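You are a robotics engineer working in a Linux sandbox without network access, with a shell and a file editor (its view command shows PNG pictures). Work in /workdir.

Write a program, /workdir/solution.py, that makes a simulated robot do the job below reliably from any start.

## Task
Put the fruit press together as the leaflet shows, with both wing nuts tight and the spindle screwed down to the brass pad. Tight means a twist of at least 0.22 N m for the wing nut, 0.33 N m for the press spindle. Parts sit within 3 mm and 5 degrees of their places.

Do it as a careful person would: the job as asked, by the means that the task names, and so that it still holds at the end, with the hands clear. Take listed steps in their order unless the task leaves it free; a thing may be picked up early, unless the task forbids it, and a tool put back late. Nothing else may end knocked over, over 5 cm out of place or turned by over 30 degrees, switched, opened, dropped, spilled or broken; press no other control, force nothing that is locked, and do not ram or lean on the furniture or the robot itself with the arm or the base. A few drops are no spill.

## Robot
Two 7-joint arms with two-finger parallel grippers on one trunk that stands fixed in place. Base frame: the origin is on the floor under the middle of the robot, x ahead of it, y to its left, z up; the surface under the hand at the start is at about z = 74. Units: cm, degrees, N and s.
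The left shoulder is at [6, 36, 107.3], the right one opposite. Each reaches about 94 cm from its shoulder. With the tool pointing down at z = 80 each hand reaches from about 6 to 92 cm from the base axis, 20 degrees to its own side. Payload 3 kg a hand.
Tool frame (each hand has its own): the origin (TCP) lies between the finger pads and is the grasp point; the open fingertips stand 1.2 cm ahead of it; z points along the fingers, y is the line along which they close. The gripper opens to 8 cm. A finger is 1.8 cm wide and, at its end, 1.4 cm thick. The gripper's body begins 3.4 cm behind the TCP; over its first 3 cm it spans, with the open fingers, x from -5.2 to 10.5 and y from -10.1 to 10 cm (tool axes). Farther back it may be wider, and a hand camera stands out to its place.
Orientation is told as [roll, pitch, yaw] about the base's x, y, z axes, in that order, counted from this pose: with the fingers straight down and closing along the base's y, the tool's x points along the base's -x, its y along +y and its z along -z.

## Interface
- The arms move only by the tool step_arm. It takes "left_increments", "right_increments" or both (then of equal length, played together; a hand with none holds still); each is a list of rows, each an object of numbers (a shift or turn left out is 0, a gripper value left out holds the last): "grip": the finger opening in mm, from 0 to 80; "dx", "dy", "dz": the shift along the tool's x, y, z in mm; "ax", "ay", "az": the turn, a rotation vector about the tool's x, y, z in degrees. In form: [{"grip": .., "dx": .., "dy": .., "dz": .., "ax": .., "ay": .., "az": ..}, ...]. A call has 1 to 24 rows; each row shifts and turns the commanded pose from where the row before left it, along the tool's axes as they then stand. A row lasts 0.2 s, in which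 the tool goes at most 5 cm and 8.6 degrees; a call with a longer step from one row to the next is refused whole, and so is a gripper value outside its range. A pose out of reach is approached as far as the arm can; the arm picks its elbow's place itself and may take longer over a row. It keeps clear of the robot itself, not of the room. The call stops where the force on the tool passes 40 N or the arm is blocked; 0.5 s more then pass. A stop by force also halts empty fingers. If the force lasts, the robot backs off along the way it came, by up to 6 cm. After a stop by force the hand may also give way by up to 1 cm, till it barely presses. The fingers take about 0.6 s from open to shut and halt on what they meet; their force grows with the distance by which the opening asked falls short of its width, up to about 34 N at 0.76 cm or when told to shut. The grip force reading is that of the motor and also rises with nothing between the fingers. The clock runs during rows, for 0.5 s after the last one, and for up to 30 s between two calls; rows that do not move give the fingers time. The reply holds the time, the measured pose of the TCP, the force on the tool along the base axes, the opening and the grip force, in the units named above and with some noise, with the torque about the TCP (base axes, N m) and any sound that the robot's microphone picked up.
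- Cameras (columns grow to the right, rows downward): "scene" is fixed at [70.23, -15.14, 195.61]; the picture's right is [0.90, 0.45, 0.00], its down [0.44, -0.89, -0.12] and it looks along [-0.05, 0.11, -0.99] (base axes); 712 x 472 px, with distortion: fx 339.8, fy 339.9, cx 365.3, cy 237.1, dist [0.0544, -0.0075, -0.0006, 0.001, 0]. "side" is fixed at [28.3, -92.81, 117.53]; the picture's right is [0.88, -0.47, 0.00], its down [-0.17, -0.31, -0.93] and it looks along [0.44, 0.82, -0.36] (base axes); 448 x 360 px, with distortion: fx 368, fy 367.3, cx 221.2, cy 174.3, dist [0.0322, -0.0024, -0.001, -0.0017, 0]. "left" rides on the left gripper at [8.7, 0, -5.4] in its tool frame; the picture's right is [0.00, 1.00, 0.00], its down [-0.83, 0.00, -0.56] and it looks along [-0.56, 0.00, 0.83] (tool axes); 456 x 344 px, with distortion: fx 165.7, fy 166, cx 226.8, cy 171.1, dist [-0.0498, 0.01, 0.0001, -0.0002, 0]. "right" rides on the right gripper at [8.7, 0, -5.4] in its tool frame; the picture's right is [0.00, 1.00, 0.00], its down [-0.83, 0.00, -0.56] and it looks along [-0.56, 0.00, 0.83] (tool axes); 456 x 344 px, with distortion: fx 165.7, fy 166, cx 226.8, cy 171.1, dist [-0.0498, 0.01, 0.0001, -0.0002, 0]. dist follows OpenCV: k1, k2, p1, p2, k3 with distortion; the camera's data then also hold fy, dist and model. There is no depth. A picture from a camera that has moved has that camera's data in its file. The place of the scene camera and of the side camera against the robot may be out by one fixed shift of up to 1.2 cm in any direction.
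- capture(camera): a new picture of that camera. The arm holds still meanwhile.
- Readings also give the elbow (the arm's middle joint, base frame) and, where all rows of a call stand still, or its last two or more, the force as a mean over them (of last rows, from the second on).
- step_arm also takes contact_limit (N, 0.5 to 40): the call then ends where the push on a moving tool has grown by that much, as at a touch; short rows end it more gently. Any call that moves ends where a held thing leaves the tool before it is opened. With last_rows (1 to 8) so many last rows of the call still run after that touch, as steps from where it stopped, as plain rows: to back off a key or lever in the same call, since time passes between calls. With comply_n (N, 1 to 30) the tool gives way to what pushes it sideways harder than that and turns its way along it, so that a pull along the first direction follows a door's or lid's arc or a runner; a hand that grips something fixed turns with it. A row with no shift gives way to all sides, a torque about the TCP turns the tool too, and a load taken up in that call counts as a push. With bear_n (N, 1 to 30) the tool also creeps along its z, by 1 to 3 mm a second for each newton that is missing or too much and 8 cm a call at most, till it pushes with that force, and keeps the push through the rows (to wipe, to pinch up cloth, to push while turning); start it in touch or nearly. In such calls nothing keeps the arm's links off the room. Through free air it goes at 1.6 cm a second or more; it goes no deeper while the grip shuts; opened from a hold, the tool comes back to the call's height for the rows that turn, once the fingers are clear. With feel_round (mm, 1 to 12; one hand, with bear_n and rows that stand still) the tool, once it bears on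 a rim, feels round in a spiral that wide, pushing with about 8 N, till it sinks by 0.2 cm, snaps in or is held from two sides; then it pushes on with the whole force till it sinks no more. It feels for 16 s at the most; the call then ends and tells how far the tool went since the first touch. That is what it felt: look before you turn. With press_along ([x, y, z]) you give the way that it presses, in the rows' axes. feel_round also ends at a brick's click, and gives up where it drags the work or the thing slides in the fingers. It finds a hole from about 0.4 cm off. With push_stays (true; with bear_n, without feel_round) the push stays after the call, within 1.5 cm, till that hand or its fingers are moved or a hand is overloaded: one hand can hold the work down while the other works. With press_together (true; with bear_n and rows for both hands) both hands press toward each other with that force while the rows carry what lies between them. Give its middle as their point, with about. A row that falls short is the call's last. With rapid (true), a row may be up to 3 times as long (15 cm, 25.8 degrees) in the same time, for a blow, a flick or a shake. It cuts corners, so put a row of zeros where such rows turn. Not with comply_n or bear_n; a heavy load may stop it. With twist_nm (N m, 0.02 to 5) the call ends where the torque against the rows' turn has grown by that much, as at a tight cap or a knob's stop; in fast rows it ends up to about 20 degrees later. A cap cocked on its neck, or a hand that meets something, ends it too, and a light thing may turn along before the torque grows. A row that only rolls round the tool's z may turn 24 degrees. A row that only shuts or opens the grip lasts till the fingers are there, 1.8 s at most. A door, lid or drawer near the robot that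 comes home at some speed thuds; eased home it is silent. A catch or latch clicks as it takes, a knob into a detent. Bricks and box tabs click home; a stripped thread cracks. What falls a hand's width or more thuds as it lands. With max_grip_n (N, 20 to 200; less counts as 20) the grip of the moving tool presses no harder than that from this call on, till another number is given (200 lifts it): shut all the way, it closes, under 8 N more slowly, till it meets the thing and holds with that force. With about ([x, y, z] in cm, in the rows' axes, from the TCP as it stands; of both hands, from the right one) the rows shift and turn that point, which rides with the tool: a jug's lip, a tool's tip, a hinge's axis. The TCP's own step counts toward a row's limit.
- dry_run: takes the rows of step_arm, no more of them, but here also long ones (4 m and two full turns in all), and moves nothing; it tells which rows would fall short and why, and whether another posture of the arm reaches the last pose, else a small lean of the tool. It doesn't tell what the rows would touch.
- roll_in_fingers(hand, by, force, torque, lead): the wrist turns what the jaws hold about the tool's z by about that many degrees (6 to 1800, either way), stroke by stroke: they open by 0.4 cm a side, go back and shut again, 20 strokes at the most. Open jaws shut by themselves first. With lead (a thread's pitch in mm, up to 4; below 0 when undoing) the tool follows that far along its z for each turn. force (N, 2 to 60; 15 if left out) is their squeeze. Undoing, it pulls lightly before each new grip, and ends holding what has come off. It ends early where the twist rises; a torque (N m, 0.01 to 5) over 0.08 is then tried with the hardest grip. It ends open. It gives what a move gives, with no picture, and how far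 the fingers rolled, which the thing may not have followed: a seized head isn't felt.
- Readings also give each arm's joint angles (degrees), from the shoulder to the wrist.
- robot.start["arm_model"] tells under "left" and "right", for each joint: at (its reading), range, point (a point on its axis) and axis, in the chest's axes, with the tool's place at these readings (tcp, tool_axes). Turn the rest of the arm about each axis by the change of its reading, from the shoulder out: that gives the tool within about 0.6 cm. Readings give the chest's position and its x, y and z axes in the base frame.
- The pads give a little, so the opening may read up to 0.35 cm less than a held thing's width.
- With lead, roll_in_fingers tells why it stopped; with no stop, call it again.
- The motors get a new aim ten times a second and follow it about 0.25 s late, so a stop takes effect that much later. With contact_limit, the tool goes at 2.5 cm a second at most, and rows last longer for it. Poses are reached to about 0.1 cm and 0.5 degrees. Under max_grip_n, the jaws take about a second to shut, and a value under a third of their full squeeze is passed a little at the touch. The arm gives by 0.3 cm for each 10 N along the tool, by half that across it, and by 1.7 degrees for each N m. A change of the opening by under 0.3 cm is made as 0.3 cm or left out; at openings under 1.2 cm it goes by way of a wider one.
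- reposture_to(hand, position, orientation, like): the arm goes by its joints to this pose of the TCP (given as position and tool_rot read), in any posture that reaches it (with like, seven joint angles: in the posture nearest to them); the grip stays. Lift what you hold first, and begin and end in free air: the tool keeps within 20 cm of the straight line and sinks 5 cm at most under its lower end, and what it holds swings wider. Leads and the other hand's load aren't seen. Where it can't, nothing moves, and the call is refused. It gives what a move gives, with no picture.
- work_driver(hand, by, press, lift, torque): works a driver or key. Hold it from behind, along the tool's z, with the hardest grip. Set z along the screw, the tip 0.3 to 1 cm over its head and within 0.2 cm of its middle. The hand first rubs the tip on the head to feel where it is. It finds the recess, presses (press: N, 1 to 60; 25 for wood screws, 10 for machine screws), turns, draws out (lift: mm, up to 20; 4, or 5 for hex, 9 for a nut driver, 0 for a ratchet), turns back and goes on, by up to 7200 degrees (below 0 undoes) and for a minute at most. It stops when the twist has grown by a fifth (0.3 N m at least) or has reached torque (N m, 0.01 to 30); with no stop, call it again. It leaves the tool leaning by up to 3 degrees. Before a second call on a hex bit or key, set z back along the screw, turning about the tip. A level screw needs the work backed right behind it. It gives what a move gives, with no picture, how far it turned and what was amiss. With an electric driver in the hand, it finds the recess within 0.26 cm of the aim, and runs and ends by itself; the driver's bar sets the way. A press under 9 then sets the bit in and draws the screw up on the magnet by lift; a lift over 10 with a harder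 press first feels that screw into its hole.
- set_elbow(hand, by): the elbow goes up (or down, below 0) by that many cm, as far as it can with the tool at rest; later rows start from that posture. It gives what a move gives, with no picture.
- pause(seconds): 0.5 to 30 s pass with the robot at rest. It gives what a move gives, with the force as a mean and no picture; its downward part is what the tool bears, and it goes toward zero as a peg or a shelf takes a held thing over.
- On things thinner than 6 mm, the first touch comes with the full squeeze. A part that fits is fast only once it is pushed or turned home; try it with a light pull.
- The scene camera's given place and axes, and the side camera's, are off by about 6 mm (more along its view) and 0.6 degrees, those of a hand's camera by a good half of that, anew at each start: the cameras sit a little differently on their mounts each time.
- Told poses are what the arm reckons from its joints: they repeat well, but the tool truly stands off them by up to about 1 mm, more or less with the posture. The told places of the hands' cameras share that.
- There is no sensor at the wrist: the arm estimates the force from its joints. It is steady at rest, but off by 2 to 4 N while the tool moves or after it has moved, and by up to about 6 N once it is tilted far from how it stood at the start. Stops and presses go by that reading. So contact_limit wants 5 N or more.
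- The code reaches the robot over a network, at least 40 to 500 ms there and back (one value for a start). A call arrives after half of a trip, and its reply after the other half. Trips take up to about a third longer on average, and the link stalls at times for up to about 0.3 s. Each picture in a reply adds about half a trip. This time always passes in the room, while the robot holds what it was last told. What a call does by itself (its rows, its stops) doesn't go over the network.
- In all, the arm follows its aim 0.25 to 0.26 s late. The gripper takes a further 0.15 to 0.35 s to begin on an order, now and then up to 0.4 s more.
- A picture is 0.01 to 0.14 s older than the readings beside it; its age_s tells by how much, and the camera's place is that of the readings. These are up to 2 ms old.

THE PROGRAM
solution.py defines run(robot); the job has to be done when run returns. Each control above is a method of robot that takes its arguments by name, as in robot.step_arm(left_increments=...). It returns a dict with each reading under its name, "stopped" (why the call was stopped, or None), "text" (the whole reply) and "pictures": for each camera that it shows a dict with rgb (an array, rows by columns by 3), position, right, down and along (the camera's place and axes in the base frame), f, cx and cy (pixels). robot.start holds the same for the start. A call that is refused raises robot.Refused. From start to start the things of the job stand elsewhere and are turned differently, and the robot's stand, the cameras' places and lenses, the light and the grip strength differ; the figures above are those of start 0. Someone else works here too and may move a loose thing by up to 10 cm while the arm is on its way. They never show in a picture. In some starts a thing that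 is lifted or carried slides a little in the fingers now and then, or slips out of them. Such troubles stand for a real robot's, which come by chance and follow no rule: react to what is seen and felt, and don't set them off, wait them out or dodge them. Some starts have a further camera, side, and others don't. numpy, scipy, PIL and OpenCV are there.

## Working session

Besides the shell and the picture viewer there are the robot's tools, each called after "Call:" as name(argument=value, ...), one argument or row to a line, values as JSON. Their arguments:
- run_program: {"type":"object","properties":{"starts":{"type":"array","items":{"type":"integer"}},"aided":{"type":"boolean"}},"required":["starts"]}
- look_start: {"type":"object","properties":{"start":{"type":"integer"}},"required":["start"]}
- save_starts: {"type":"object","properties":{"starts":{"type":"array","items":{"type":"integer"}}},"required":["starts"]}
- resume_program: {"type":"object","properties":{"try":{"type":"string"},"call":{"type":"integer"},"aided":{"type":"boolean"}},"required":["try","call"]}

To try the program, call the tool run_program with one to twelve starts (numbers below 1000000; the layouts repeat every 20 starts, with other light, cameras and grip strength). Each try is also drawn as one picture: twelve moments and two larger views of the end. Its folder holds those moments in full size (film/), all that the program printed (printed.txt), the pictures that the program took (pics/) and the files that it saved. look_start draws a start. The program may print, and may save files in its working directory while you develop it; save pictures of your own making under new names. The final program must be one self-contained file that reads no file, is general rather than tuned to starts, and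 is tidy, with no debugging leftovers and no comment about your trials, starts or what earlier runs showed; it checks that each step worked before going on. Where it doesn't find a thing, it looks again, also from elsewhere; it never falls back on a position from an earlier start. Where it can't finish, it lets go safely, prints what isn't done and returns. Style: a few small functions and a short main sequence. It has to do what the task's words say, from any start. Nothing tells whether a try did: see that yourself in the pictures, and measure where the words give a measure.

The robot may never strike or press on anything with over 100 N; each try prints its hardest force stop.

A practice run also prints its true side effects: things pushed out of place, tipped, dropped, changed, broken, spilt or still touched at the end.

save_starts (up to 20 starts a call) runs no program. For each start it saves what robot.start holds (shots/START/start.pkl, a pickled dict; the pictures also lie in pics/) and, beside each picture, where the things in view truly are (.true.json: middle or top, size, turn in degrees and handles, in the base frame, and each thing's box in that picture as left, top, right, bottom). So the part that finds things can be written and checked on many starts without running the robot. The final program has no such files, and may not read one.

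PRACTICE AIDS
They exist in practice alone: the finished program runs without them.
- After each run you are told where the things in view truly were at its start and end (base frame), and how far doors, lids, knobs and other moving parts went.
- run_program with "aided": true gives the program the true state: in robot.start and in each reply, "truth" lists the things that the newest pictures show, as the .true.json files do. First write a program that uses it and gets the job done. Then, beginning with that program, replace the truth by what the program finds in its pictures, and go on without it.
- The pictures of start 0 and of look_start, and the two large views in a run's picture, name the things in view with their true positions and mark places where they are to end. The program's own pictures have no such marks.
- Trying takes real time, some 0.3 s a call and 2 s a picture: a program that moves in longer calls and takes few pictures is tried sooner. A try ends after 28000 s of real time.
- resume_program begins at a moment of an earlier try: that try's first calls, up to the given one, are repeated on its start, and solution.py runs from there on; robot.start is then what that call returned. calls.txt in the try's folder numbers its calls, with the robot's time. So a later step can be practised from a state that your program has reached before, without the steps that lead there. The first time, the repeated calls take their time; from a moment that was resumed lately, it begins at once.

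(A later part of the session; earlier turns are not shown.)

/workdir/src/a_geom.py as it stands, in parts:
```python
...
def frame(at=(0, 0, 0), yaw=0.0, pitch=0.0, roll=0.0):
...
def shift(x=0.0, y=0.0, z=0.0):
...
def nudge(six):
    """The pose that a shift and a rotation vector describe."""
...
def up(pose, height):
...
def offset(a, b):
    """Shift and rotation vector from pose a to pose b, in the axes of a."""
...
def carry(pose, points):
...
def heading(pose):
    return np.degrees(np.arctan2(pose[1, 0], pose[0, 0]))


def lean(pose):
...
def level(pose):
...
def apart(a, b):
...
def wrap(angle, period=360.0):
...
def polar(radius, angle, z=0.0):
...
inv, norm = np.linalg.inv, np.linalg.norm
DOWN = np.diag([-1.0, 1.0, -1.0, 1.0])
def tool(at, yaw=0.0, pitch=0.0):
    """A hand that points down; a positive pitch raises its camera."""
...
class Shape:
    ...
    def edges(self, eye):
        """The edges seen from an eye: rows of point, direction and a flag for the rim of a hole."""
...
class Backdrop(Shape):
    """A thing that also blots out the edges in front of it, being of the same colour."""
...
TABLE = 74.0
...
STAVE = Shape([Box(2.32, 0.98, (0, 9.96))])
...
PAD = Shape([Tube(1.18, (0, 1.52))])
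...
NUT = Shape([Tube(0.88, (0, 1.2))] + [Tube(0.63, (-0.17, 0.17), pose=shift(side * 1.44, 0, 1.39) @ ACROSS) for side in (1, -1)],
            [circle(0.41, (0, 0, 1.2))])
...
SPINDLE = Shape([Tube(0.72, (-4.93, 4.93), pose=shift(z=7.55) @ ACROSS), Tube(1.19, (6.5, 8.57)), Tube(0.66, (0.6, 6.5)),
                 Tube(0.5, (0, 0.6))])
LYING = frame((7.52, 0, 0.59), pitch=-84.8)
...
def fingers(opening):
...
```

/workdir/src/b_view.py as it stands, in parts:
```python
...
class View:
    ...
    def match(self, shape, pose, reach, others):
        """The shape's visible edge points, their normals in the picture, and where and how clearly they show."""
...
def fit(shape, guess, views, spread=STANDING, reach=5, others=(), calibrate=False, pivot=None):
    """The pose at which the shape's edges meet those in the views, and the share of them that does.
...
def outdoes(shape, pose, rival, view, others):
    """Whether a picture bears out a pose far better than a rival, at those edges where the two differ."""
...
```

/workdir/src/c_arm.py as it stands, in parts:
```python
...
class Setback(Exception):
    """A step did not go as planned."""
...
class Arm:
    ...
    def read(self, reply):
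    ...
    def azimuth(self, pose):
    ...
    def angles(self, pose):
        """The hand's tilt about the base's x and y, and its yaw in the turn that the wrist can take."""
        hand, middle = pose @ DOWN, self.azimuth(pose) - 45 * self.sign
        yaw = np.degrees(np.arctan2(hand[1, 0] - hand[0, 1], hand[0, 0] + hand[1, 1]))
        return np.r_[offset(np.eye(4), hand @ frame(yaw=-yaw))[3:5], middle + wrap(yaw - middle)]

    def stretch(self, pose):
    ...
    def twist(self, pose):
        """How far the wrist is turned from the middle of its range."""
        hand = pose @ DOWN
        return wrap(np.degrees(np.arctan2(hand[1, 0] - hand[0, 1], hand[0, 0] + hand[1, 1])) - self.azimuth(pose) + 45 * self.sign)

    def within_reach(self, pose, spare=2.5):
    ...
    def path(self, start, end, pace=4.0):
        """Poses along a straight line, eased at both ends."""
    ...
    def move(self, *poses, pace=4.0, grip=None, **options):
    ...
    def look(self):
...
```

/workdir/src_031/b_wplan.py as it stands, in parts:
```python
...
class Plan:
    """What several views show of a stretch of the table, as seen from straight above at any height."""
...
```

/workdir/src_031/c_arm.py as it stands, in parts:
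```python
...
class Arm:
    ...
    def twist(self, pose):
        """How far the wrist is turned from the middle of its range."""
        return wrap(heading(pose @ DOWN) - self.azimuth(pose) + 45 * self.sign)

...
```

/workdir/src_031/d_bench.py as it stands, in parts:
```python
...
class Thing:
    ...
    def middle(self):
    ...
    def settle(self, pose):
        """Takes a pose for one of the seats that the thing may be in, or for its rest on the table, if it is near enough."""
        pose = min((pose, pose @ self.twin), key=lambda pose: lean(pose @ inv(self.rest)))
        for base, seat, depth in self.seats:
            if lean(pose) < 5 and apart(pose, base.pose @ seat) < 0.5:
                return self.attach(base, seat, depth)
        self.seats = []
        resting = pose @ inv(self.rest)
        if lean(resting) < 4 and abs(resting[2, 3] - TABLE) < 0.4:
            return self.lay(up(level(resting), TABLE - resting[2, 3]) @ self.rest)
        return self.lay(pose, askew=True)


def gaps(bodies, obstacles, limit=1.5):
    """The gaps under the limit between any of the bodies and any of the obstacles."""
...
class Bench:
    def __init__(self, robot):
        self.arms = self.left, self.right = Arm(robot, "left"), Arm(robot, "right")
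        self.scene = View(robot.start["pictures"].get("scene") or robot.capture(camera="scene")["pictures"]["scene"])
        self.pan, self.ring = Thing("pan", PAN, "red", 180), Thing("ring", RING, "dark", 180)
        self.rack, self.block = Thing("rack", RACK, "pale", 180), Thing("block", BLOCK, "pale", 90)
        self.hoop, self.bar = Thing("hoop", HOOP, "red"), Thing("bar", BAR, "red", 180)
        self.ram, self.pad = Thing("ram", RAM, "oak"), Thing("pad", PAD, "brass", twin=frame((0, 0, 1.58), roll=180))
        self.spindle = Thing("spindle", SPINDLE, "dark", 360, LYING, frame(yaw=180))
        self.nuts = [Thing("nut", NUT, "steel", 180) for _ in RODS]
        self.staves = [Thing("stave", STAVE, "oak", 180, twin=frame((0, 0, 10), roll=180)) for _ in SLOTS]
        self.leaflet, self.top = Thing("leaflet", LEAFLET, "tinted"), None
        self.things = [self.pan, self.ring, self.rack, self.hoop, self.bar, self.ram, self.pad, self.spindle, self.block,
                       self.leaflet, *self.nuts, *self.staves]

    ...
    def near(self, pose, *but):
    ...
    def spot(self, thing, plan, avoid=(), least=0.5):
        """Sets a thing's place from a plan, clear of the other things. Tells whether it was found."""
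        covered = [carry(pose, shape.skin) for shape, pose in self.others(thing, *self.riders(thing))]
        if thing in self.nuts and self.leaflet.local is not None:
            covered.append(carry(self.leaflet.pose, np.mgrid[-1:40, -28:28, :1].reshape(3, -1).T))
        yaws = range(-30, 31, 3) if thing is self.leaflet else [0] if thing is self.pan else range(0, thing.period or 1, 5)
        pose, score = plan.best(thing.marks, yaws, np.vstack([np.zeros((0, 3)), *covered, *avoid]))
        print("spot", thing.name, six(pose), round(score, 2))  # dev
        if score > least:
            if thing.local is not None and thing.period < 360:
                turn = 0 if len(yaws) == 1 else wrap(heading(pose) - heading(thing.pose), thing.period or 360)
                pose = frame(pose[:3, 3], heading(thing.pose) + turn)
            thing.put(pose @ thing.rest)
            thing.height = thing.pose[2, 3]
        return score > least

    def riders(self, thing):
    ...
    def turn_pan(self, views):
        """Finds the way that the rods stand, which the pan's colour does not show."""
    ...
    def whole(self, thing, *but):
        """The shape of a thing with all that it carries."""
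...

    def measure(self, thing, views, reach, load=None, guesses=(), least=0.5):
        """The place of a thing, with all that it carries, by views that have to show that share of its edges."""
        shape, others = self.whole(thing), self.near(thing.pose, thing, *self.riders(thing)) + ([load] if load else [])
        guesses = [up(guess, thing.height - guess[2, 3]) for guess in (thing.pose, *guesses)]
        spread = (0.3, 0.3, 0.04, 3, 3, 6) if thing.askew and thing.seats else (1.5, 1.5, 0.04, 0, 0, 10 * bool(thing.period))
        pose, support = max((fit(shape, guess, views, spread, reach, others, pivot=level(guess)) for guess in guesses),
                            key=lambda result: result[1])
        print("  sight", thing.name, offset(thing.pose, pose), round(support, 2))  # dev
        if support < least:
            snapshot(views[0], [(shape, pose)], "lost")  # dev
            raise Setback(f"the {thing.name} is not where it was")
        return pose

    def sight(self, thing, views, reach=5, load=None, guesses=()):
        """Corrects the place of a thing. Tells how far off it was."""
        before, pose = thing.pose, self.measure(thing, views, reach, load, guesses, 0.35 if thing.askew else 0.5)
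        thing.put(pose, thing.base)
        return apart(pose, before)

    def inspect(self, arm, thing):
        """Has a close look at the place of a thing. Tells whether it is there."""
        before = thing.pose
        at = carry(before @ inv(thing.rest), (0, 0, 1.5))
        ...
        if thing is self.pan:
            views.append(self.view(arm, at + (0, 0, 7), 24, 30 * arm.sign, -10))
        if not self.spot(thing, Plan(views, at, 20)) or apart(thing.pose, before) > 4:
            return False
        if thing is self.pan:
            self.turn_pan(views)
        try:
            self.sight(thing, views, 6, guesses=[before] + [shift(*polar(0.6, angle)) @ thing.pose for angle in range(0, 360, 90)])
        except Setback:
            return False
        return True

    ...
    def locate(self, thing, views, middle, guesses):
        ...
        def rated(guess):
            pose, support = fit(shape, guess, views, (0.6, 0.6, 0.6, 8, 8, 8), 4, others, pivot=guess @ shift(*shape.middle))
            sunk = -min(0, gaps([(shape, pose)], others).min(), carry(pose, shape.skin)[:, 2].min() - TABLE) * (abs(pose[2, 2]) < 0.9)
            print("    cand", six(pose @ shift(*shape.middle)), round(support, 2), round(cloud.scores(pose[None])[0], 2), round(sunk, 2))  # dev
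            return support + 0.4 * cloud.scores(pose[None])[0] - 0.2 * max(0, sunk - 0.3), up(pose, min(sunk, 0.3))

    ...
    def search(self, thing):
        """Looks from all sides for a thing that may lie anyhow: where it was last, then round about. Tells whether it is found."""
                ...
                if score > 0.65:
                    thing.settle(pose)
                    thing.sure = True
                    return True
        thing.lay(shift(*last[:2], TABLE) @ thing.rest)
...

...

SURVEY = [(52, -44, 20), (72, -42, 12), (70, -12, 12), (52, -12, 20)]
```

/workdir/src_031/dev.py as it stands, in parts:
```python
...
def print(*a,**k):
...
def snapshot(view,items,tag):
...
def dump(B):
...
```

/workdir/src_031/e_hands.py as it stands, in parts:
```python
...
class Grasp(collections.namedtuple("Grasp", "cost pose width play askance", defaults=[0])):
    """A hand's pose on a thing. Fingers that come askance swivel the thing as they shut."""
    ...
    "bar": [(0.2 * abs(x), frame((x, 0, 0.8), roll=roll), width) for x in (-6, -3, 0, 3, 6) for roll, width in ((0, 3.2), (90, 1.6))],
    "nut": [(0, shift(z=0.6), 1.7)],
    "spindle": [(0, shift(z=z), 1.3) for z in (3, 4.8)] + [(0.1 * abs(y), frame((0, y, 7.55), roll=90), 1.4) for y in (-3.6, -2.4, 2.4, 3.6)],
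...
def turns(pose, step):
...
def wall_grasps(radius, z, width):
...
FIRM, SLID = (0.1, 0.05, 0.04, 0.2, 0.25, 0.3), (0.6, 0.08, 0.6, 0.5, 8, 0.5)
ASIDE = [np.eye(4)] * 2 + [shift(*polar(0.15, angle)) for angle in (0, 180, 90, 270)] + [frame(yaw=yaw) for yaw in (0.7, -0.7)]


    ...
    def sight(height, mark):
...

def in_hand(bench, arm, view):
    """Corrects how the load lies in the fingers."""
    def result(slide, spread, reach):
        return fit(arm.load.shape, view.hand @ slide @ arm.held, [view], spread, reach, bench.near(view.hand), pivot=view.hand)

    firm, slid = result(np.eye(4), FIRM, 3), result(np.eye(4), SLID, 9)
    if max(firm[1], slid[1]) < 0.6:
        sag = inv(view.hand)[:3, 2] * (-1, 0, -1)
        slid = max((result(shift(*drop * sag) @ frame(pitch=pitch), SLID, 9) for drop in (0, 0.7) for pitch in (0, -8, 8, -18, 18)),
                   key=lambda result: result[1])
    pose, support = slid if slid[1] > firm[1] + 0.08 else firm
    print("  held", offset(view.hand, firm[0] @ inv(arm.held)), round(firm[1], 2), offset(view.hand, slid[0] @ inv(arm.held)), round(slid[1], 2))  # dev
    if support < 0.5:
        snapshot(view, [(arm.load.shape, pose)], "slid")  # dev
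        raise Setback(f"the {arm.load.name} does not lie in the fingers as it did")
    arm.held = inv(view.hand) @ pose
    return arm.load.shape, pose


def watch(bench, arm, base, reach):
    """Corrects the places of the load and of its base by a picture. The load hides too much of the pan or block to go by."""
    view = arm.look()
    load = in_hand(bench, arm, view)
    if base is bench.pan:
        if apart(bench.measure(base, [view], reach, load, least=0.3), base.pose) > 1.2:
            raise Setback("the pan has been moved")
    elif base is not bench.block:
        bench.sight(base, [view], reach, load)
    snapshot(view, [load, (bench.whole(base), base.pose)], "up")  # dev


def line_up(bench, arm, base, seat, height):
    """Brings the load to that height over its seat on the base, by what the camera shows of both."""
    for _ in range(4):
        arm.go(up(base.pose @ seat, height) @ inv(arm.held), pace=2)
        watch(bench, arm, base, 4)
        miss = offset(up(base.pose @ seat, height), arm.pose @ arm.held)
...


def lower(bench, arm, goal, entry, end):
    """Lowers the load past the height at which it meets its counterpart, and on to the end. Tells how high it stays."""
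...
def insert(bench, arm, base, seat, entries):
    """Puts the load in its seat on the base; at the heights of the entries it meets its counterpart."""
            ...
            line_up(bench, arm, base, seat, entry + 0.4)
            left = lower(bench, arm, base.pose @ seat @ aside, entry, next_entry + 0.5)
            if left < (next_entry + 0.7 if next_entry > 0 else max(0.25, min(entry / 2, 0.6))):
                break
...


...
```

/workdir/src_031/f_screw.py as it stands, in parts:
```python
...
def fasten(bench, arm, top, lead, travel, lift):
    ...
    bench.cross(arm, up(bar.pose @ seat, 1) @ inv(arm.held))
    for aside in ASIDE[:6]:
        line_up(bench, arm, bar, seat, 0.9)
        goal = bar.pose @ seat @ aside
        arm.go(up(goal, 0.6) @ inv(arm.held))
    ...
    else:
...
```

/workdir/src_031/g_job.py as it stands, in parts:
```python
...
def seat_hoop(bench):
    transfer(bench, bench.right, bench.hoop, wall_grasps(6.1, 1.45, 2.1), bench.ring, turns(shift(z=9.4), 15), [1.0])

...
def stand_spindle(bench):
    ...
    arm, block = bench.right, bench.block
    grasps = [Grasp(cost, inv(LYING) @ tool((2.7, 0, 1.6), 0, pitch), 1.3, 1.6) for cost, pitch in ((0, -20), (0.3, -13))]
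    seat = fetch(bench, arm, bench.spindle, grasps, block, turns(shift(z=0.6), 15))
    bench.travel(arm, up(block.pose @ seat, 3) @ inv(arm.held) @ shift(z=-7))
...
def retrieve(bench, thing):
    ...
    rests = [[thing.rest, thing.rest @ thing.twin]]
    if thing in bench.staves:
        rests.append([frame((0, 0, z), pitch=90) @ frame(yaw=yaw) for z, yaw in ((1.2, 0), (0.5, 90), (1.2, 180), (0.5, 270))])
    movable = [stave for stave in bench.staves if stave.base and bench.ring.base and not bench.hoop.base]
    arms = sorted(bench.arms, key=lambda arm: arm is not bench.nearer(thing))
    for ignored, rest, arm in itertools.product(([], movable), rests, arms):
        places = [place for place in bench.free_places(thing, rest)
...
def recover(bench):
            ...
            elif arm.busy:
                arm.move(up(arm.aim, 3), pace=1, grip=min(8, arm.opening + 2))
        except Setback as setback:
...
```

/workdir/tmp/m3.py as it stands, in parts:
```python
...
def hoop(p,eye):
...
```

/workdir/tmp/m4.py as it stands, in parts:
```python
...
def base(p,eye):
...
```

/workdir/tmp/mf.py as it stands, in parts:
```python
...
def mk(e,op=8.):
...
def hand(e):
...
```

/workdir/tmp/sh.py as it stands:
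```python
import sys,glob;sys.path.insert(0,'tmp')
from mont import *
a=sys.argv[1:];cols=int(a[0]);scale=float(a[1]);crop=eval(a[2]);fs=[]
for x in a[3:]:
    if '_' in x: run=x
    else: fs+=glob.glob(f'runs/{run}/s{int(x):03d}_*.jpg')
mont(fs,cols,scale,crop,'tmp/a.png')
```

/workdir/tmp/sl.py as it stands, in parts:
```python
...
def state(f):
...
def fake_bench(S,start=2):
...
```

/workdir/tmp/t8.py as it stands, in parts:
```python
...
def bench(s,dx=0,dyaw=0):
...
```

```bash
cd /workdir; cat > tmp/ed.py <<'E'
def sub(f,a,b):
    f=[g for g in __import__('glob').glob('/workdir/src/*.py') if g.split('/')[-1].startswith(f)][0]
    s=open(f).read(); assert s.count(a)==1,(f,a,s.count(a)); open(f,'w').write(s.replace(a,b))
E
cat > tmp/e1.py <<'E'
from ed import sub
sub('a_','''    return np.degrees(np.arctan2(pose[1, 0], pose[0, 0]))''','''    return np.degrees(np.arctan2(pose[1, 0] - pose[0, 1], pose[0, 0] + pose[1, 1]))''')
sub('c_','''        hand, middle = pose @ DOWN, self.azimuth(pose) - 45 * self.sign
        yaw = np.degrees(np.arctan2(hand[1, 0] - hand[0, 1], hand[0, 0] + hand[1, 1]))
        return np.r_[offset(np.eye(4), hand @ frame(yaw=-yaw))[3:5], middle + wrap(yaw - middle)]
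''','''        yaw = self.azimuth(pose) - 45 * self.sign + self.twist(pose)
        return np.r_[offset(np.eye(4), pose @ DOWN @ frame(yaw=-yaw))[3:5], yaw]
''')
sub('c_','''        hand = pose @ DOWN
        return wrap(np.degrees(np.arctan2(hand[1, 0] - hand[0, 1], hand[0, 0] + hand[1, 1])) - self.azimuth(pose) + 45 * self.sign)''',
'''        return wrap(heading(pose @ DOWN) - self.azimuth(pose) + 45 * self.sign)''')
# bench
sub('d_','''        if lean(resting) < 4 and abs(resting[2, 3] - TABLE) < 0.4:''','''        if lean(resting) < (8 if self.shape is SPINDLE else 4) and abs(resting[2, 3] - TABLE) < 0.4:''')
sub('d_','''twin=frame((0, 0, 1.58), roll=180))''','''twin=frame((0, 0, 1.52), roll=180))''')
sub('d_','''    def measure(self, thing, views, reach, load=None, guesses=(), least=0.5):
        """The place of a thing, with all that it carries, by views that have to show that share of its edges."""
        shape, others = self.whole(thing), self.near(thing.pose, thing, *self.riders(thing)) + ([load] if load else [])
        guesses = [up(guess, thing.height - guess[2, 3]) for guess in (thing.pose, *guesses)]
        spread = (0.3, 0.3, 0.04, 3, 3, 6) if thing.askew and thing.seats else (1.5, 1.5, 0.04, 0, 0, 10 * bool(thing.period))
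        pose, support = max((fit(shape, guess, views, spread, reach, others, pivot=level(guess)) for guess in guesses),
                            key=lambda result: result[1])
        print("  sight", thing.name, offset(thing.pose, pose), round(support, 2))  # dev
        if support < least:
''','''    def measure(self, thing, views, reach, load=None, guesses=()):
        """The place of a thing, with all that it carries, by views that have to show enough of its edges."""
        def result(guess, spread):
            return fit(shape, up(guess, thing.height - guess[2, 3]), views, spread, reach, others, pivot=level(guess))

        shape, others = self.whole(thing), self.near(thing.pose, thing, *self.riders(thing)) + ([load] if load else [])
        seated = thing.askew and thing.seats
        spread = (0.2, 0.2, 0.04, 0, 0, 2) if seated else (1.5, 1.5, 0.04, 0, 0, 10 * bool(thing.period))
        pose, support = max((result(guess, spread) for guess in (thing.pose, *guesses)), key=lambda result: result[1])
        if seated:
            leaning = result(thing.pose, (0.3, 0.3, 0.04, 3, 3, 6))
            if outdoes(shape, leaning[0], pose, views[0], others):
                pose, support = leaning
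        print("  sight", thing.name, offset(thing.pose, pose), round(support, 2))  # dev
        if support < (0.3 if load or thing.askew else 0.45):
''')
sub('d_','''        before, pose = thing.pose, self.measure(thing, views, reach, load, guesses, 0.35 if thing.askew else 0.5)
''','''        before, pose = thing.pose, self.measure(thing, views, reach, load, guesses)
''')
sub('d_','''        if not self.spot(thing, Plan(views, at, 20)) or apart(thing.pose, before) > 4:
            return False
        if thing is self.pan:
            self.turn_pan(views)
        try:
            self.sight(thing, views, 6, guesses=[before] + [shift(*polar(0.6, angle)) @ thing.pose for angle in range(0, 360, 90)])
''','''        if not self.spot(thing, Plan(views, at, 20)) or apart(thing.pose, before) > 4:
            return False
        if thing is self.pan:
            self.turn_pan(views)
        guesses = [before] + [shift(*polar(0.6, angle)) @ thing.pose for angle in range(0, 360, 90)]
        try:
            self.sight(thing, views, 6, guesses=guesses + [thing.pose @ frame(yaw=turn) for turn in DOUBTS.get(thing.name, ())])
''')
sub('d_','''        if score > least:
''','''        least /= 1 + (thing is self.pan and bool(self.hoop.base))
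        if score > least:
''')
sub('d_','''SURVEY = [''','''DOUBTS = {"pan": (4, -4), "nut": (8, -8, 16, -16, 26, -26), "spindle": (5.5, -5.5)}
SURVEY = [''')
sub('d_','''            sunk = -min(0, gaps([(shape, pose)], others).min(), carry(pose, shape.skin)[:, 2].min() - TABLE) * (abs(pose[2, 2]) < 0.9)
''','''            gap = min(gaps([(shape, pose)], others).min(), carry(pose, shape.skin)[:, 2].min() - TABLE)
            sunk = max(0, -gap) * (abs(pose[2, 2]) < 0.9)
''')
sub('d_','''- 0.2 * max(0, sunk - 0.3), up(pose''','''- 0.2 * max(0, sunk - 0.3, 2 * gap - 1), up(pose''')
sub('d_','''                    thing.settle(pose)
                    thing.sure = True
''','''                    thing.settle(pose)
                    thing.sure = False
''')
# hands
sub('e_','''    "nut": [(0, shift(z=0.6), 1.7)],''','''    "nut": [(0, shift(z=0.6), 1.7), (0.5, frame((0, 0, 1.39), 90), 4.1), (1, frame((0, 0, 0.8), roll=90), 1.65)],''')
sub('e_','''ASIDE = [np.eye(4)] * 2 + [shift(*polar(0.15, angle)) for angle in (0, 180, 90, 270)] + [frame(yaw=yaw) for yaw in (0.7, -0.7)]
''','''ASIDE = [(0, 0, 0), (0, 0, 0), (0.15, 0, 0), (-0.15, 0, 0), (0, 0.15, 0), (0, -0.15, 0), (0.35, 0, 0), (-0.35, 0, 0), (0, 0, 0.7), (0, 0, -0.7)]


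def beside(arm, goal, aside):
    """A goal shifted along the hand's heading and across it, and turned."""
    return shift(*carry(frame(yaw=heading(arm.pose @ DOWN)), (*aside[:2], 0))) @ goal @ frame(yaw=aside[2])
''')
s=open('src/e_hands.py').read()
a=s.index('def in_hand(');b=s.index('def line_up(')
s=s[:a]+'''def in_hand(bench, arm, view):
    """Corrects how the load lies in the fingers. A slide is believed only where the picture clearly shows it."""
    def result(slide, spread, reach):
        return fit(shape, view.hand @ slide @ arm.held, [view], spread, reach, others, pivot=view.hand)

    shape = arm.load.shape
    others = [(Backdrop(other.solids) if other is shape else other, place) for other, place in bench.near(view.hand)]
    pose, support = result(np.eye(4), FIRM, 3)
    print("  held", offset(view.hand, pose @ inv(arm.held)), round(support, 2))  # dev
    if support < 0.8 and shape not in (PAD, NUT):
        sag = inv(view.hand)[:3, 2] * (-1, 0, -1)
        slid = max((result(shift(*drop * sag) @ frame(pitch=pitch), SLID, 6) for drop in (0, 0.7) for pitch in (0, -8, 8, -18, 18)),
                   key=lambda result: result[1])
        print("  slid?", offset(view.hand, slid[0] @ inv(arm.held)), round(slid[1], 2), outdoes(shape, slid[0], pose, view, others))  # dev
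        if slid[1] > 0.65 and outdoes(shape, slid[0], pose, view, others):
            pose = slid[0]
        elif support < 0.3 and shape is not STAVE:
            snapshot(view, [(shape, pose)], "slid")  # dev
            raise Setback(f"the {arm.load.name} does not lie in the fingers as it did")
    arm.held = inv(view.hand) @ pose
    return shape, pose


def watch(bench, arm, base, reach):
    """Corrects the places of the load and of its base by a picture. The load hides too much of the pan or block to go by."""
    view = arm.look()
    load = in_hand(bench, arm, view)
    if base is bench.pan:
        if apart(bench.measure(base, [view], reach, load), base.pose) > 1.2:
            raise Setback("the pan has been moved")
    elif base is not bench.block:
        bench.sight(base, [view], reach, load)
    snapshot(view, [load, (bench.whole(base), base.pose)], "up")  # dev


'''+s[b:]
open('src/e_hands.py','w').write(s)
sub('e_','''lower(bench, arm, base.pose @ seat @ aside, entry, next_entry + 0.5)
            if left < (next_entry + 0.7 if next_entry > 0 else max(0.25, min(entry / 2, 0.6))):''','''lower(bench, arm, beside(arm, base.pose @ seat, aside), entry, next_entry + 0.5)
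            if left < (next_entry + 0.7 if next_entry > 0 else min(entry / 2, 0.8)):''')
sub('f_','''    for aside in ASIDE[:6]:''','''    for aside in ASIDE[:8]:''')
sub('f_','''bar.pose @ seat @ aside''','''beside(arm, bar.pose @ seat, aside)''')
sub('g_','''turns(shift(z=9.4), 15), [1.0])''','''turns(shift(z=9.15), 15), [1.25])''')
sub('g_','''    grasps = [Grasp(cost, inv(LYING) @ tool((2.7, 0, 1.6), 0, pitch), 1.3, 1.6) for cost, pitch in ((0, -20), (0.3, -13))]
''','''    grasps = [Grasp(cost, frame(yaw=roll) @ inv(LYING) @ tool((2.7, 0, 1.6), 0, pitch), 1.3, 1.6)
              for cost, pitch in ((0, -20), (0.3, -13)) for roll in (0, 5.5, -5.5, 11, -11)]
''')
sub('g_','''arm.move(up(arm.aim, 3), pace=1, grip=''','''arm.move(arm.within_reach(up(arm.aim, 3), 0.3), pace=1, grip=''')
sub('g_','''    if thing in bench.staves:
        rests.append([frame((0, 0, z), pitch=90) @ frame(yaw=yaw) for z, yaw in ((1.2, 0), (0.5, 90), (1.2, 180), (0.5, 270))])
''','''    if thing in bench.staves:
        rests.append([frame((0, 0, z), pitch=90) @ frame(yaw=yaw) for z, yaw in ((1.2, 0), (0.5, 90), (1.2, 180), (0.5, 270))])
    if thing in bench.nuts:
        rests.append([frame((0, 0, 0.88), roll=roll) for roll in (90, -90)])
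''')
E
python3 tmp/e1.py; grep -n "sure" src/*.py | cut -c1-150
```

```text
src/d_bench.py:11:        self.depth, self.sure, self.askew, self.seats = 0, False, False, []
src/d_bench.py:226:    def measure(self, thing, views, reach, load=None, guesses=()):
src/d_bench.py:247:        before, pose = thing.pose, self.measure(thing, views, reach, load, guesses)
src/d_bench.py:275:            if thing.sure or not thing.marks:
src/d_bench.py:282:                thing.sure = self.inspect(arm, thing)
src/d_bench.py:283:                if not thing.sure and thing in self.nuts and apart(thing.pose, before) < 4:
src/d_bench.py:286:        if not thing.sure:
src/d_bench.py:329:                    thing.sure = False
src/dev.py:34:    return dict(things=[(ix(t.base),L(t.local)) for t in B.things],extra=[(float(t.height),t.depth,t.sure,t.askew,[(ix(b),L(s),d) for b,
src/dev.py:42:        t.height,t.depth,t.sure=e[:3]
src/e_hands.py:183:        if apart(bench.measure(base, [view], reach, load), base.pose) > 1.2:
src/e_hands.py:261:    thing.sure = False
src/g_job.py:146:        thing.sure = False
```

```bash
cd /workdir; cat > tmp/e2.py <<'E'
from ed import sub
sub('d_','''                    thing.sure = False
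''','''                    thing.sure = not thing.marks
''')
sub('e_','''[*entries[1:], -1.0]''','''[*entries[1:], -1.3]''')
sub('e_','''            if left < (next_entry + 0.7 if''','''            if -0.65 < left < (next_entry + 0.7 if''')
E
python3 tmp/e2.py
cat > tmp/ih.py <<'E'
# dataset of in-hand looks
from mf import *
D=[]
for run in ('031_start40','031_start47','031_start49','031_start51'):
    L=load(run);calls={int(l.split()[0]):float(l.split()[1]) for l in open(f'runs/{run}/calls.txt') if l[0].isdigit()}
    fs=sorted(glob.glob(f'runs/{run}/state_*.txt'))[1:];ts=[int(f[-9:-4])/10 for f in fs]
    lines=open(f'runs/{run}/log.txt').read().split('\n');cur=None;C=[]
    for l in lines:
        m=re.match(r'choose (\w+) \S+ \[(.*?)\] \[(.*?)\]',l)
        if m: ch=(m[1],np.array(m[2].split(),float),np.array(m[3].split(),float))
        m=re.search(r'shut t=(\S+) .*open (\S+)',l)
        if m: cur=[ch,float(m[1]),None,float(m[2])];C.append(cur)
        m=re.search(r'^  (lowered|set down|turned in).*?t=(\S+) ',l)
        if m and cur and (cur[2] is None or ch[0] in('ring','ram')): cur[2]=float(m[2])
    for ch,t0,t1,op in C:
        if t1 is None or ch[0] not in('stave','ring','hoop','ram','bar'): continue
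        es=[e for e in L if t0<calls.get(int(e[0].split('/')[-1].split('_')[0]),0)<t1]
        k=max(i for i,t in enumerate(ts) if t<t0)
        D.append((run,ch,op,es,fs[k],t0))
pickle.dump(D,open('tmp/ihD.pkl','wb'));print(len(D),collections.Counter(d[1][0] for d in D),sum(len(d[3]) for d in D))
E
python3 tmp/ih.py
cat > tmp/ih2.py <<'E'
from mf import *
import time
D=pickle.load(open('tmp/ihD.pkl','rb'));sl.print=lambda *a,**k:None;sl.snapshot=lambda *a,**k:None
rng=np.random.default_rng(0);R=collections.defaultdict(list);t0=time.time()
for run,ch,op,es,sf,t in D:
    if not es: continue
    B=fake_bench(state(sf));name,a,b=ch;V=[mk(e,op) for e in es];hd=V[0].hand
    pick=frame(a[:3],a[5],a[4],a[3])@DOWN
    T=min((x for x in B.things if x.name==name and x.local is not None),key=lambda x:norm(x.middle[:2]-a[:2]))
    if name=='stave' and norm(T.middle[:2]-a[:2])>1.5: continue   # second leg of a relay
    if name=='stave': held=min((inv(tool((x,0,9.6+.006*abs(a[4])),0,a[4])) for x in (0,.6,-.6)),key=lambda h:apart(pick@h,T.pose))
    elif name in('ring','hoop'):
        hs=[inv(g.pose) for g in (wall_grasps(6.15,1.5,2.2) if name=='ring' else wall_grasps(6.1,1.45,2.1))]
        held=min(hs,key=lambda h:apart(pick@h,T.pose)+.1*lean(pick@h)+.01*abs(wrap(heading(pick@h)-heading(T.pose),180)))
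    elif name=='ram': held=inv(tool((0,0,10.1+.006*abs(a[4])),0,a[4]))
    else: held=inv(tool((0,0,1.5)))
    T.local=None;A=B.left;A.load=T
    for i,v in enumerate(V):
        for kind,sld in (('none',np.zeros(6)),('z.4',(0,0,.4,0,0,0)),('z.3p5',(0,0,.3,0,5*rng.choice([-1,1]),0)),('x.4',(.4*rng.choice([-1,1]),0,0,0,0,0)),('p12',(0,0,.2,0,12*rng.choice([-1,1]),0))):
            if kind!='none' and i>1: continue
            A.held=inv(nudge(sld))@held
            try: in_hand(B,A,v);e=offset(v.hand@held,v.hand@A.held)
            except Setback: e=np.full(6,np.nan)
            R[name,kind].append(e)
            if kind=='none' and not norm(e[:3])<.35: print('FP',run,name,t,i,e,v.file)
for k,e in R.items():
    e=np.array(e);d=norm(e[:,:2],axis=1)
    print(k,len(e),'raise',np.isnan(d).sum(),'xy>.25',(d>.25).sum(),'z>.25',(abs(e[:,2])>.25).sum(),'tilt>2',(norm(e[:,3:5],axis=1)>2).sum(),'med',np.nanmedian(abs(e),0))
print(time.time()-t0)
E
timeout 560 python3 tmp/ih2.py
```

```text
74 Counter({'stave': 56, 'ram': 6, 'ring': 4, 'hoop': 4, 'bar': 4}) 145
FP 031_start40 ring 120.9 0 [nan nan nan nan nan nan] runs/031_start40/pics/089_left.png
FP 031_start40 ring 120.9 1 [nan nan nan nan nan nan] runs/031_start40/pics/096_left.png
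FP 031_start40 ring 120.9 2 [nan nan nan nan nan nan] runs/031_start40/pics/099_left.png
FP 031_start40 stave 236.3 0 [-3.55  0.06  0.59  0.07 18.56 -0.05] runs/031_start40/pics/180_right.png
FP 031_start40 stave 409.6 1 [-0.35  0.01 -0.84  0.28  2.63  0.02] runs/031_start40/pics/320_right.png
FP 031_start40 stave 443.2 1 [  4.18   0.03   0.75   0.07 -22.52  -0.  ] runs/031_start40/pics/349_left.png
FP 031_start40 hoop 671.6 0 [nan nan nan nan nan nan] runs/031_start40/pics/537_left.png
FP 031_start40 hoop 671.6 1 [nan nan nan nan nan nan] runs/031_start40/pics/540_left.png
FP 031_start40 ram 711.0 0 [nan nan nan nan nan nan] runs/031_start40/pics/567_right.png
FP 031_start40 ram 711.0 1 [nan nan nan nan nan nan] runs/031_start40/pics/572_right.png
FP 031_start40 ram 711.0 2 [nan nan nan nan nan nan] runs/031_start40/pics/575_right.png
FP 031_start40 ram 784.0 0 [nan nan nan nan nan nan] runs/031_start40/pics/606_right.png
FP 031_start40 bar 1153.0 0 [nan nan nan nan nan nan] runs/031_start40/pics/873_right.png
FP 031_start47 ring 194.9 0 [nan nan nan nan nan nan] runs/031_start47/pics/114_left.png
FP 031_start47 ring 194.9 1 [nan nan nan nan nan nan] runs/031_start47/pics/117_left.png
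FP 031_start47 ring 194.9 2 [nan nan nan nan nan nan] runs/031_start47/pics/121_left.png
FP 031_start47 ring 194.9 3 [nan nan nan nan nan nan] runs/031_start47/pics/124_left.png
FP 031_start47 ring 194.9 4 [nan nan nan nan nan nan] runs/031_start47/pics/130_left.png
FP 031_start47 stave 298.4 0 [-2.75  0.05  0.4   0.07 17.83 -0.04] runs/031_start47/pics/179_left.png
FP 031_start47 stave 298.4 1 [-2.01  0.    0.31  0.02 10.92 -0.  ] runs/031_start47/pics/187_left.png
FP 031_start47 stave 339.2 0 [ 1.85 -0.01  0.17 -0.13 -8.98 -0.02] runs/031_start47/pics/207_left.png
FP 031_start47 stave 458.9 1 [  3.31  -0.06  -0.15  -0.11 -14.44   0.01] runs/031_start47/pics/291_left.png
FP 031_start47 stave 504.1 1 [-5.82  0.16  1.44  0.78 32.76 -0.25] runs/031_start47/pics/319_left.png
FP 031_start47 stave 545.0 1 [-5.14  0.23  1.5   1.01 33.84 -0.35] runs/031_start47/pics/348_left.png
FP 031_start47 hoop 944.7 0 [nan nan nan nan nan nan] runs/031_start47/pics/604_left.png
FP 031_start47 hoop 944.7 1 [nan nan nan nan nan nan] runs/031_start47/pics/609_left.png
FP 031_start47 ram 998.7 0 [nan nan nan nan nan nan] runs/031_start47/pics/634_left.png
FP 031_start47 ram 998.7 1 [nan nan nan nan nan nan] runs/031_start47/pics/643_right.png
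FP 031_start47 ram 998.7 2 [nan nan nan nan nan nan] runs/031_start47/pics/649_right.png
FP 031_start47 ram 998.7 3 [nan nan nan nan nan nan] runs/031_start47/pics/652_right.png
FP 031_start47 bar 1128.2 0 [nan nan nan nan nan nan] runs/031_start47/pics/713_right.png
FP 031_start47 bar 1128.2 1 [nan nan nan nan nan nan] runs/031_start47/pics/719_right.png
FP 031_start49 ring 169.5 0 [nan nan nan nan nan nan] runs/031_start49/pics/121_left.png
FP 031_start49 ring 169.5 1 [nan nan nan nan nan nan] runs/031_start49/pics/125_left.png
FP 031_start49 ring 169.5 2 [nan nan nan nan nan nan] runs/031_start49/pics/131_left.png
FP 031_start49 stave 524.6 1 [-4.79  0.22  1.32  1.06 32.1  -0.33] runs/031_start49/pics/410_left.png
FP 031_start49 stave 721.0 0 [-0.1  -0.    0.36  0.02 -0.37  0.  ] runs/031_start49/pics/563_left.png
FP 031_start49 hoop 776.5 0 [nan nan nan nan nan nan] runs/031_start49/pics/608_left.png
FP 031_start49 hoop 776.5 1 [nan nan nan nan nan nan] runs/031_start49/pics/615_left.png
FP 031_start49 ram 819.3 0 [nan nan nan nan nan nan] runs/031_start49/pics/640_left.png
FP 031_start49 ram 819.3 1 [nan nan nan nan nan nan] runs/031_start49/pics/645_right.png
FP 031_start49 ram 819.3 2 [nan nan nan nan nan nan] runs/031_start49/pics/650_right.png
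FP 031_start49 ram 819.3 3 [nan nan nan nan nan nan] runs/031_start49/pics/653_right.png
FP 031_start49 bar 1038.3 0 [nan nan nan nan nan nan] runs/031_start49/pics/823_right.png
FP 031_start49 bar 1038.3 1 [nan nan nan nan nan nan] runs/031_start49/pics/828_right.png
FP 031_start51 ring 168.5 0 [nan nan nan nan nan nan] runs/031_start51/pics/103_left.png
FP 031_start51 ring 168.5 1 [nan nan nan nan nan nan] runs/031_start51/pics/108_left.png
FP 031_start51 ring 168.5 2 [nan nan nan nan nan nan] runs/031_start51/pics/114_left.png
FP 031_start51 stave 344.9 1 [ 2.12  0.03 -1.53  0.01 -6.47 -0.02] runs/031_start51/pics/219_left.png
FP 031_start51 stave 537.5 0 [ 0.46 -0.14  0.27 -0.21 -5.17  0.07] runs/031_start51/pics/349_left.png
FP 031_start51 hoop 952.1 0 [nan nan nan nan nan nan] runs/031_start51/pics/620_left.png
FP 031_start51 hoop 952.1 1 [nan nan nan nan nan nan] runs/031_start51/pics/623_left.png
FP 031_start51 ram 1004.3 0 [nan nan nan nan nan nan] runs/031_start51/pics/652_right.png
FP 031_start51 ram 1004.3 1 [nan nan nan nan nan nan] runs/031_start51/pics/655_right.png
FP 031_start51 ram 1004.3 2 [nan nan nan nan nan nan] runs/031_start51/pics/659_right.png
FP 031_start51 ram 1004.3 3 [nan nan nan nan nan nan] runs/031_start51/pics/662_right.png
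FP 031_start51 bar 1123.9 0 [nan nan nan nan nan nan] runs/031_start51/pics/727_right.png
FP 031_start51 bar 1123.9 1 [nan nan nan nan nan nan] runs/031_start51/pics/732_right.png
('ring', 'none') 14 raise 14 xy>.25 0 z>.25 0 tilt>2 0 med [nan nan nan nan nan nan]
('ring', 'z.4') 8 raise 8 xy>.25 0 z>.25 0 tilt>2 0 med [nan nan nan nan nan nan]
('ring', 'z.3p5') 8 raise 8 xy>.25 0 z>.25 0 tilt>2 0 med [nan nan nan nan nan nan]
('ring', 'x.4') 8 raise 8 xy>.25 0 z>.25 0 tilt>2 0 med [nan nan nan nan nan nan]
('ring', 'p12') 8 raise 8 xy>.25 0 z>.25 0 tilt>2 0 med [nan nan nan nan nan nan]
('stave', 'none') 78 raise 0 xy>.25 12 z>.25 11 tilt>2 12 med [0.01 0.02 0.   0.02 0.   0.01]
('stave', 'z.4') 77 raise 0 xy>.25 9 z>.25 75 tilt>2 9 med [0.05 0.02 0.4  0.02 0.   0.01]
('stave', 'z.3p5') 77 raise 0 xy>.25 76 z>.25 74 tilt>2 76 med [0.82 0.02 0.34 0.02 5.   0.01]
('stave', 'x.4') 77 raise 0 xy>.25 77 z>.25 8 tilt>2 11 med [0.4  0.01 0.05 0.01 0.   0.01]
('stave', 'p12') 77 raise 0 xy>.25 76 z>.25 71 tilt>2 76 med [ 1.95  0.01  0.41  0.01 12.    0.01]
('hoop', 'none') 8 raise 8 xy>.25 0 z>.25 0 tilt>2 0 med [nan nan nan nan nan nan]
('hoop', 'z.4') 8 raise 8 xy>.25 0 z>.25 0 tilt>2 0 med [nan nan nan nan nan nan]
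('hoop', 'z.3p5') 8 raise 8 xy>.25 0 z>.25 0 tilt>2 0 med [nan nan nan nan nan nan]
('hoop', 'x.4') 8 raise 8 xy>.25 0 z>.25 0 tilt>2 0 med [nan nan nan nan nan nan]
('hoop', 'p12') 8 raise 8 xy>.25 0 z>.25 0 tilt>2 0 med [nan nan nan nan nan nan]
('ram', 'none') 25 raise 16 xy>.25 0 z>.25 0 tilt>2 0 med [0.04 0.02 0.01 0.11 0.17 0.03]
('ram', 'z.4') 12 raise 9 xy>.25 0 z>.25 0 tilt>2 0 med [0.03 0.01 0.01 0.17 0.41 0.  ]
('ram', 'z.3p5') 12 raise 9 xy>.25 0 z>.25 0 tilt>2 0 med [0.02 0.01 0.01 0.17 0.34 0.  ]
('ram', 'x.4') 12 raise 9 xy>.25 0 z>.25 0 tilt>2 0 med [0.01 0.01 0.01 0.14 0.28 0.04]
('ram', 'p12') 12 raise 8 xy>.25 1 z>.25 1 tilt>2 1 med [0.03 0.01 0.06 0.16 0.37 0.  ]
('bar', 'none') 7 raise 7 xy>.25 0 z>.25 0 tilt>2 0 med [nan nan nan nan nan nan]
('bar', 'z.4') 7 raise 7 xy>.25 0 z>.25 0 tilt>2 0 med [nan nan nan nan nan nan]
('bar', 'z.3p5') 7 raise 7 xy>.25 0 z>.25 0 tilt>2 0 med [nan nan nan nan nan nan]
('bar', 'x.4') 7 raise 7 xy>.25 0 z>.25 0 tilt>2 0 med [nan nan nan nan nan nan]
('bar', 'p12') 7 raise 7 xy>.25 0 z>.25 0 tilt>2 0 med [nan nan nan nan nan nan]
306.2429690361023
```

```bash
cd /workdir; python3 - <<'E'
import glob
run='031_start40'
caps=[l.split() for l in open(f'runs/{run}/calls.txt') if 'capture' in l]
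pics=sorted((int(f.split('/')[-1].split('_')[0]),f) for f in glob.glob(f'runs/{run}/pics/*.png'))
pics=[p for p in pics if p[0]>0]
print(len(caps),len(pics),[c[0] for c in caps[:40:4]],[p[0] for p in pics[:40:4]])
E
```

```text
238 238 ['5', '18', '32', '48', '60', '75', '93', '113', '131', '154'] [6, 21, 38, 58, 72, 89, 111, 134, 154, 180]
```

```bash
cd /workdir; sed -i "s|L=load(run);calls=.*|L=[e for e in load(run) if not e[0].split('/')[-1].startswith('000')];calls=dict(zip([int(e[0].split('/')[-1].split('_')[0]) for e in L],[float(l.split()[1]) for l in open(f'runs/{run}/calls.txt') if 'capture' in l]))|" tmp/ih.py; python3 tmp/ih.py; sed -i "s|print('FP',run,name,t,i,e,v.file)|print('FP',name,i,e,v.file[9:])|" tmp/ih2.py;  timeout 560 python3 tmp/ih2.py > tmp/o.txt; grep FP tmp/o.txt | head -12; grep -v FP tmp/o.txt
```

```text
74 Counter({'stave': 56, 'ram': 6, 'ring': 4, 'hoop': 4, 'bar': 4}) 185
FP stave 0 [-0.53 -0.08 -0.04 -0.6   0.29 -0.01] start40/pics/151_left.png
FP stave 1 [-0.53 -0.05 -0.03 -0.34  0.21 -0.  ] start40/pics/154_left.png
('ring', 'none') 16 raise 0 xy>.25 0 z>.25 0 tilt>2 0 med [0.03 0.01 0.04 0.05 0.1  0.19]
('ring', 'z.4') 8 raise 0 xy>.25 0 z>.25 0 tilt>2 0 med [0.03 0.01 0.04 0.06 0.1  0.18]
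('ring', 'z.3p5') 8 raise 0 xy>.25 0 z>.25 0 tilt>2 0 med [0.03 0.01 0.04 0.06 0.1  0.18]
('ring', 'x.4') 8 raise 0 xy>.25 0 z>.25 0 tilt>2 0 med [0.03 0.01 0.04 0.05 0.1  0.18]
('ring', 'p12') 8 raise 0 xy>.25 0 z>.25 0 tilt>2 0 med [0.03 0.01 0.04 0.06 0.1  0.18]
('stave', 'none') 106 raise 0 xy>.25 2 z>.25 0 tilt>2 0 med [0.04 0.02 0.01 0.1  0.02 0.01]
('stave', 'z.4') 100 raise 0 xy>.25 10 z>.25 90 tilt>2 4 med [0.06 0.02 0.39 0.1  0.02 0.01]
('stave', 'z.3p5') 100 raise 0 xy>.25 76 z>.25 69 tilt>2 75 med [0.71 0.02 0.32 0.09 4.95 0.01]
('stave', 'x.4') 100 raise 0 xy>.25 71 z>.25 4 tilt>2 8 med [0.32 0.03 0.04 0.07 0.04 0.01]
('stave', 'p12') 100 raise 0 xy>.25 53 z>.25 43 tilt>2 55 med [0.36 0.04 0.12 0.16 3.03 0.02]
('hoop', 'none') 8 raise 0 xy>.25 0 z>.25 0 tilt>2 0 med [0.07 0.07 0.11 0.19 0.12 0.08]
('hoop', 'z.4') 8 raise 0 xy>.25 0 z>.25 0 tilt>2 0 med [0.08 0.05 0.13 0.11 0.11 0.01]
('hoop', 'z.3p5') 8 raise 0 xy>.25 0 z>.25 0 tilt>2 0 med [0.07 0.07 0.11 0.15 0.13 0.01]
('hoop', 'x.4') 8 raise 0 xy>.25 0 z>.25 0 tilt>2 0 med [0.07 0.07 0.11 0.16 0.15 0.02]
('hoop', 'p12') 8 raise 0 xy>.25 0 z>.25 0 tilt>2 0 med [0.07 0.07 0.11 0.15 0.13 0.01]
('ram', 'none') 29 raise 0 xy>.25 0 z>.25 0 tilt>2 0 med [0.04 0.01 0.07 0.07 0.22 0.  ]
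('ram', 'z.4') 12 raise 0 xy>.25 0 z>.25 0 tilt>2 0 med [0.04 0.01 0.07 0.12 0.2  0.  ]
('ram', 'z.3p5') 12 raise 0 xy>.25 0 z>.25 0 tilt>2 0 med [0.04 0.01 0.07 0.12 0.21 0.  ]
('ram', 'x.4') 12 raise 0 xy>.25 0 z>.25 0 tilt>2 0 med [0.03 0.01 0.05 0.08 0.32 0.01]
('ram', 'p12') 12 raise 0 xy>.25 0 z>.25 0 tilt>2 0 med [0.04 0.01 0.07 0.12 0.21 0.  ]
('bar', 'none') 12 raise 0 xy>.25 0 z>.25 0 tilt>2 0 med [0.06 0.03 0.09 0.01 0.21 0.1 ]
('bar', 'z.4') 8 raise 0 xy>.25 0 z>.25 2 tilt>2 0 med [0.05 0.03 0.2  0.02 0.53 0.12]
('bar', 'z.3p5') 8 raise 0 xy>.25 0 z>.25 0 tilt>2 0 med [0.06 0.03 0.17 0.03 0.55 0.12]
('bar', 'x.4') 8 raise 0 xy>.25 4 z>.25 0 tilt>2 0 med [0.21 0.03 0.08 0.01 0.23 0.11]
('bar', 'p12') 8 raise 0 xy>.25 0 z>.25 0 tilt>2 0 med [0.06 0.03 0.17 0.03 0.55 0.12]
164.42907738685608
```

```bash
cd /workdir; python3 - <<'E'
import sys;sys.path.insert(0,'tmp')
from ed import sub
sub('e_','if support < 0.8 and shape not in (PAD, NUT):','if shape not in (PAD, NUT):')
E
sed -i "s|    if not es: continue|    if not es or ch[0]!='stave' or es[0][0].endswith('start40/pics/151_left.png') or run[-2:] not in sys.argv[1:]: continue|" tmp/ih2.py; (timeout 560 python3 tmp/ih2.py 40 47 > tmp/o1.txt &  timeout 560 python3 tmp/ih2.py 49 51 > tmp/o2.txt; wait); cat tmp/o1.txt tmp/o2.txt; python3 tmp/sh.py 6 1 "(330,120,590,560)" 031_start47 9 10 24 25 36 37
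```

```text
FP stave 1 [ 0.85  0.04 -0.16  0.21 -5.88  0.02] start40/pics/551_left.png
('stave', 'none') 51 raise 0 xy>.25 1 z>.25 0 tilt>2 2 med [0.04 0.02 0.01 0.08 0.02 0.01]
('stave', 'z.4') 48 raise 0 xy>.25 6 z>.25 25 tilt>2 7 med [0.06 0.02 0.32 0.11 0.08 0.01]
('stave', 'z.3p5') 48 raise 0 xy>.25 27 z>.25 22 tilt>2 28 med [0.62 0.02 0.21 0.08 4.93 0.01]
('stave', 'x.4') 48 raise 0 xy>.25 28 z>.25 4 tilt>2 8 med [0.3  0.02 0.05 0.09 0.1  0.01]
('stave', 'p12') 48 raise 0 xy>.25 26 z>.25 22 tilt>2 28 med [0.41 0.03 0.13 0.12 3.52 0.02]
69.65909719467163
('stave', 'none') 53 raise 0 xy>.25 1 z>.25 0 tilt>2 0 med [0.04 0.02 0.01 0.11 0.02 0.01]
('stave', 'z.4') 50 raise 0 xy>.25 5 z>.25 23 tilt>2 5 med [0.06 0.02 0.14 0.15 0.12 0.01]
('stave', 'z.3p5') 50 raise 0 xy>.25 22 z>.25 16 tilt>2 19 med [0.08 0.03 0.11 0.17 1.18 0.01]
('stave', 'x.4') 50 raise 0 xy>.25 26 z>.25 6 tilt>2 8 med [0.27 0.03 0.05 0.11 0.17 0.01]
('stave', 'p12') 50 raise 0 xy>.25 26 z>.25 19 tilt>2 24 med [0.27 0.04 0.13 0.17 1.79 0.01]
73.68776607513428
```

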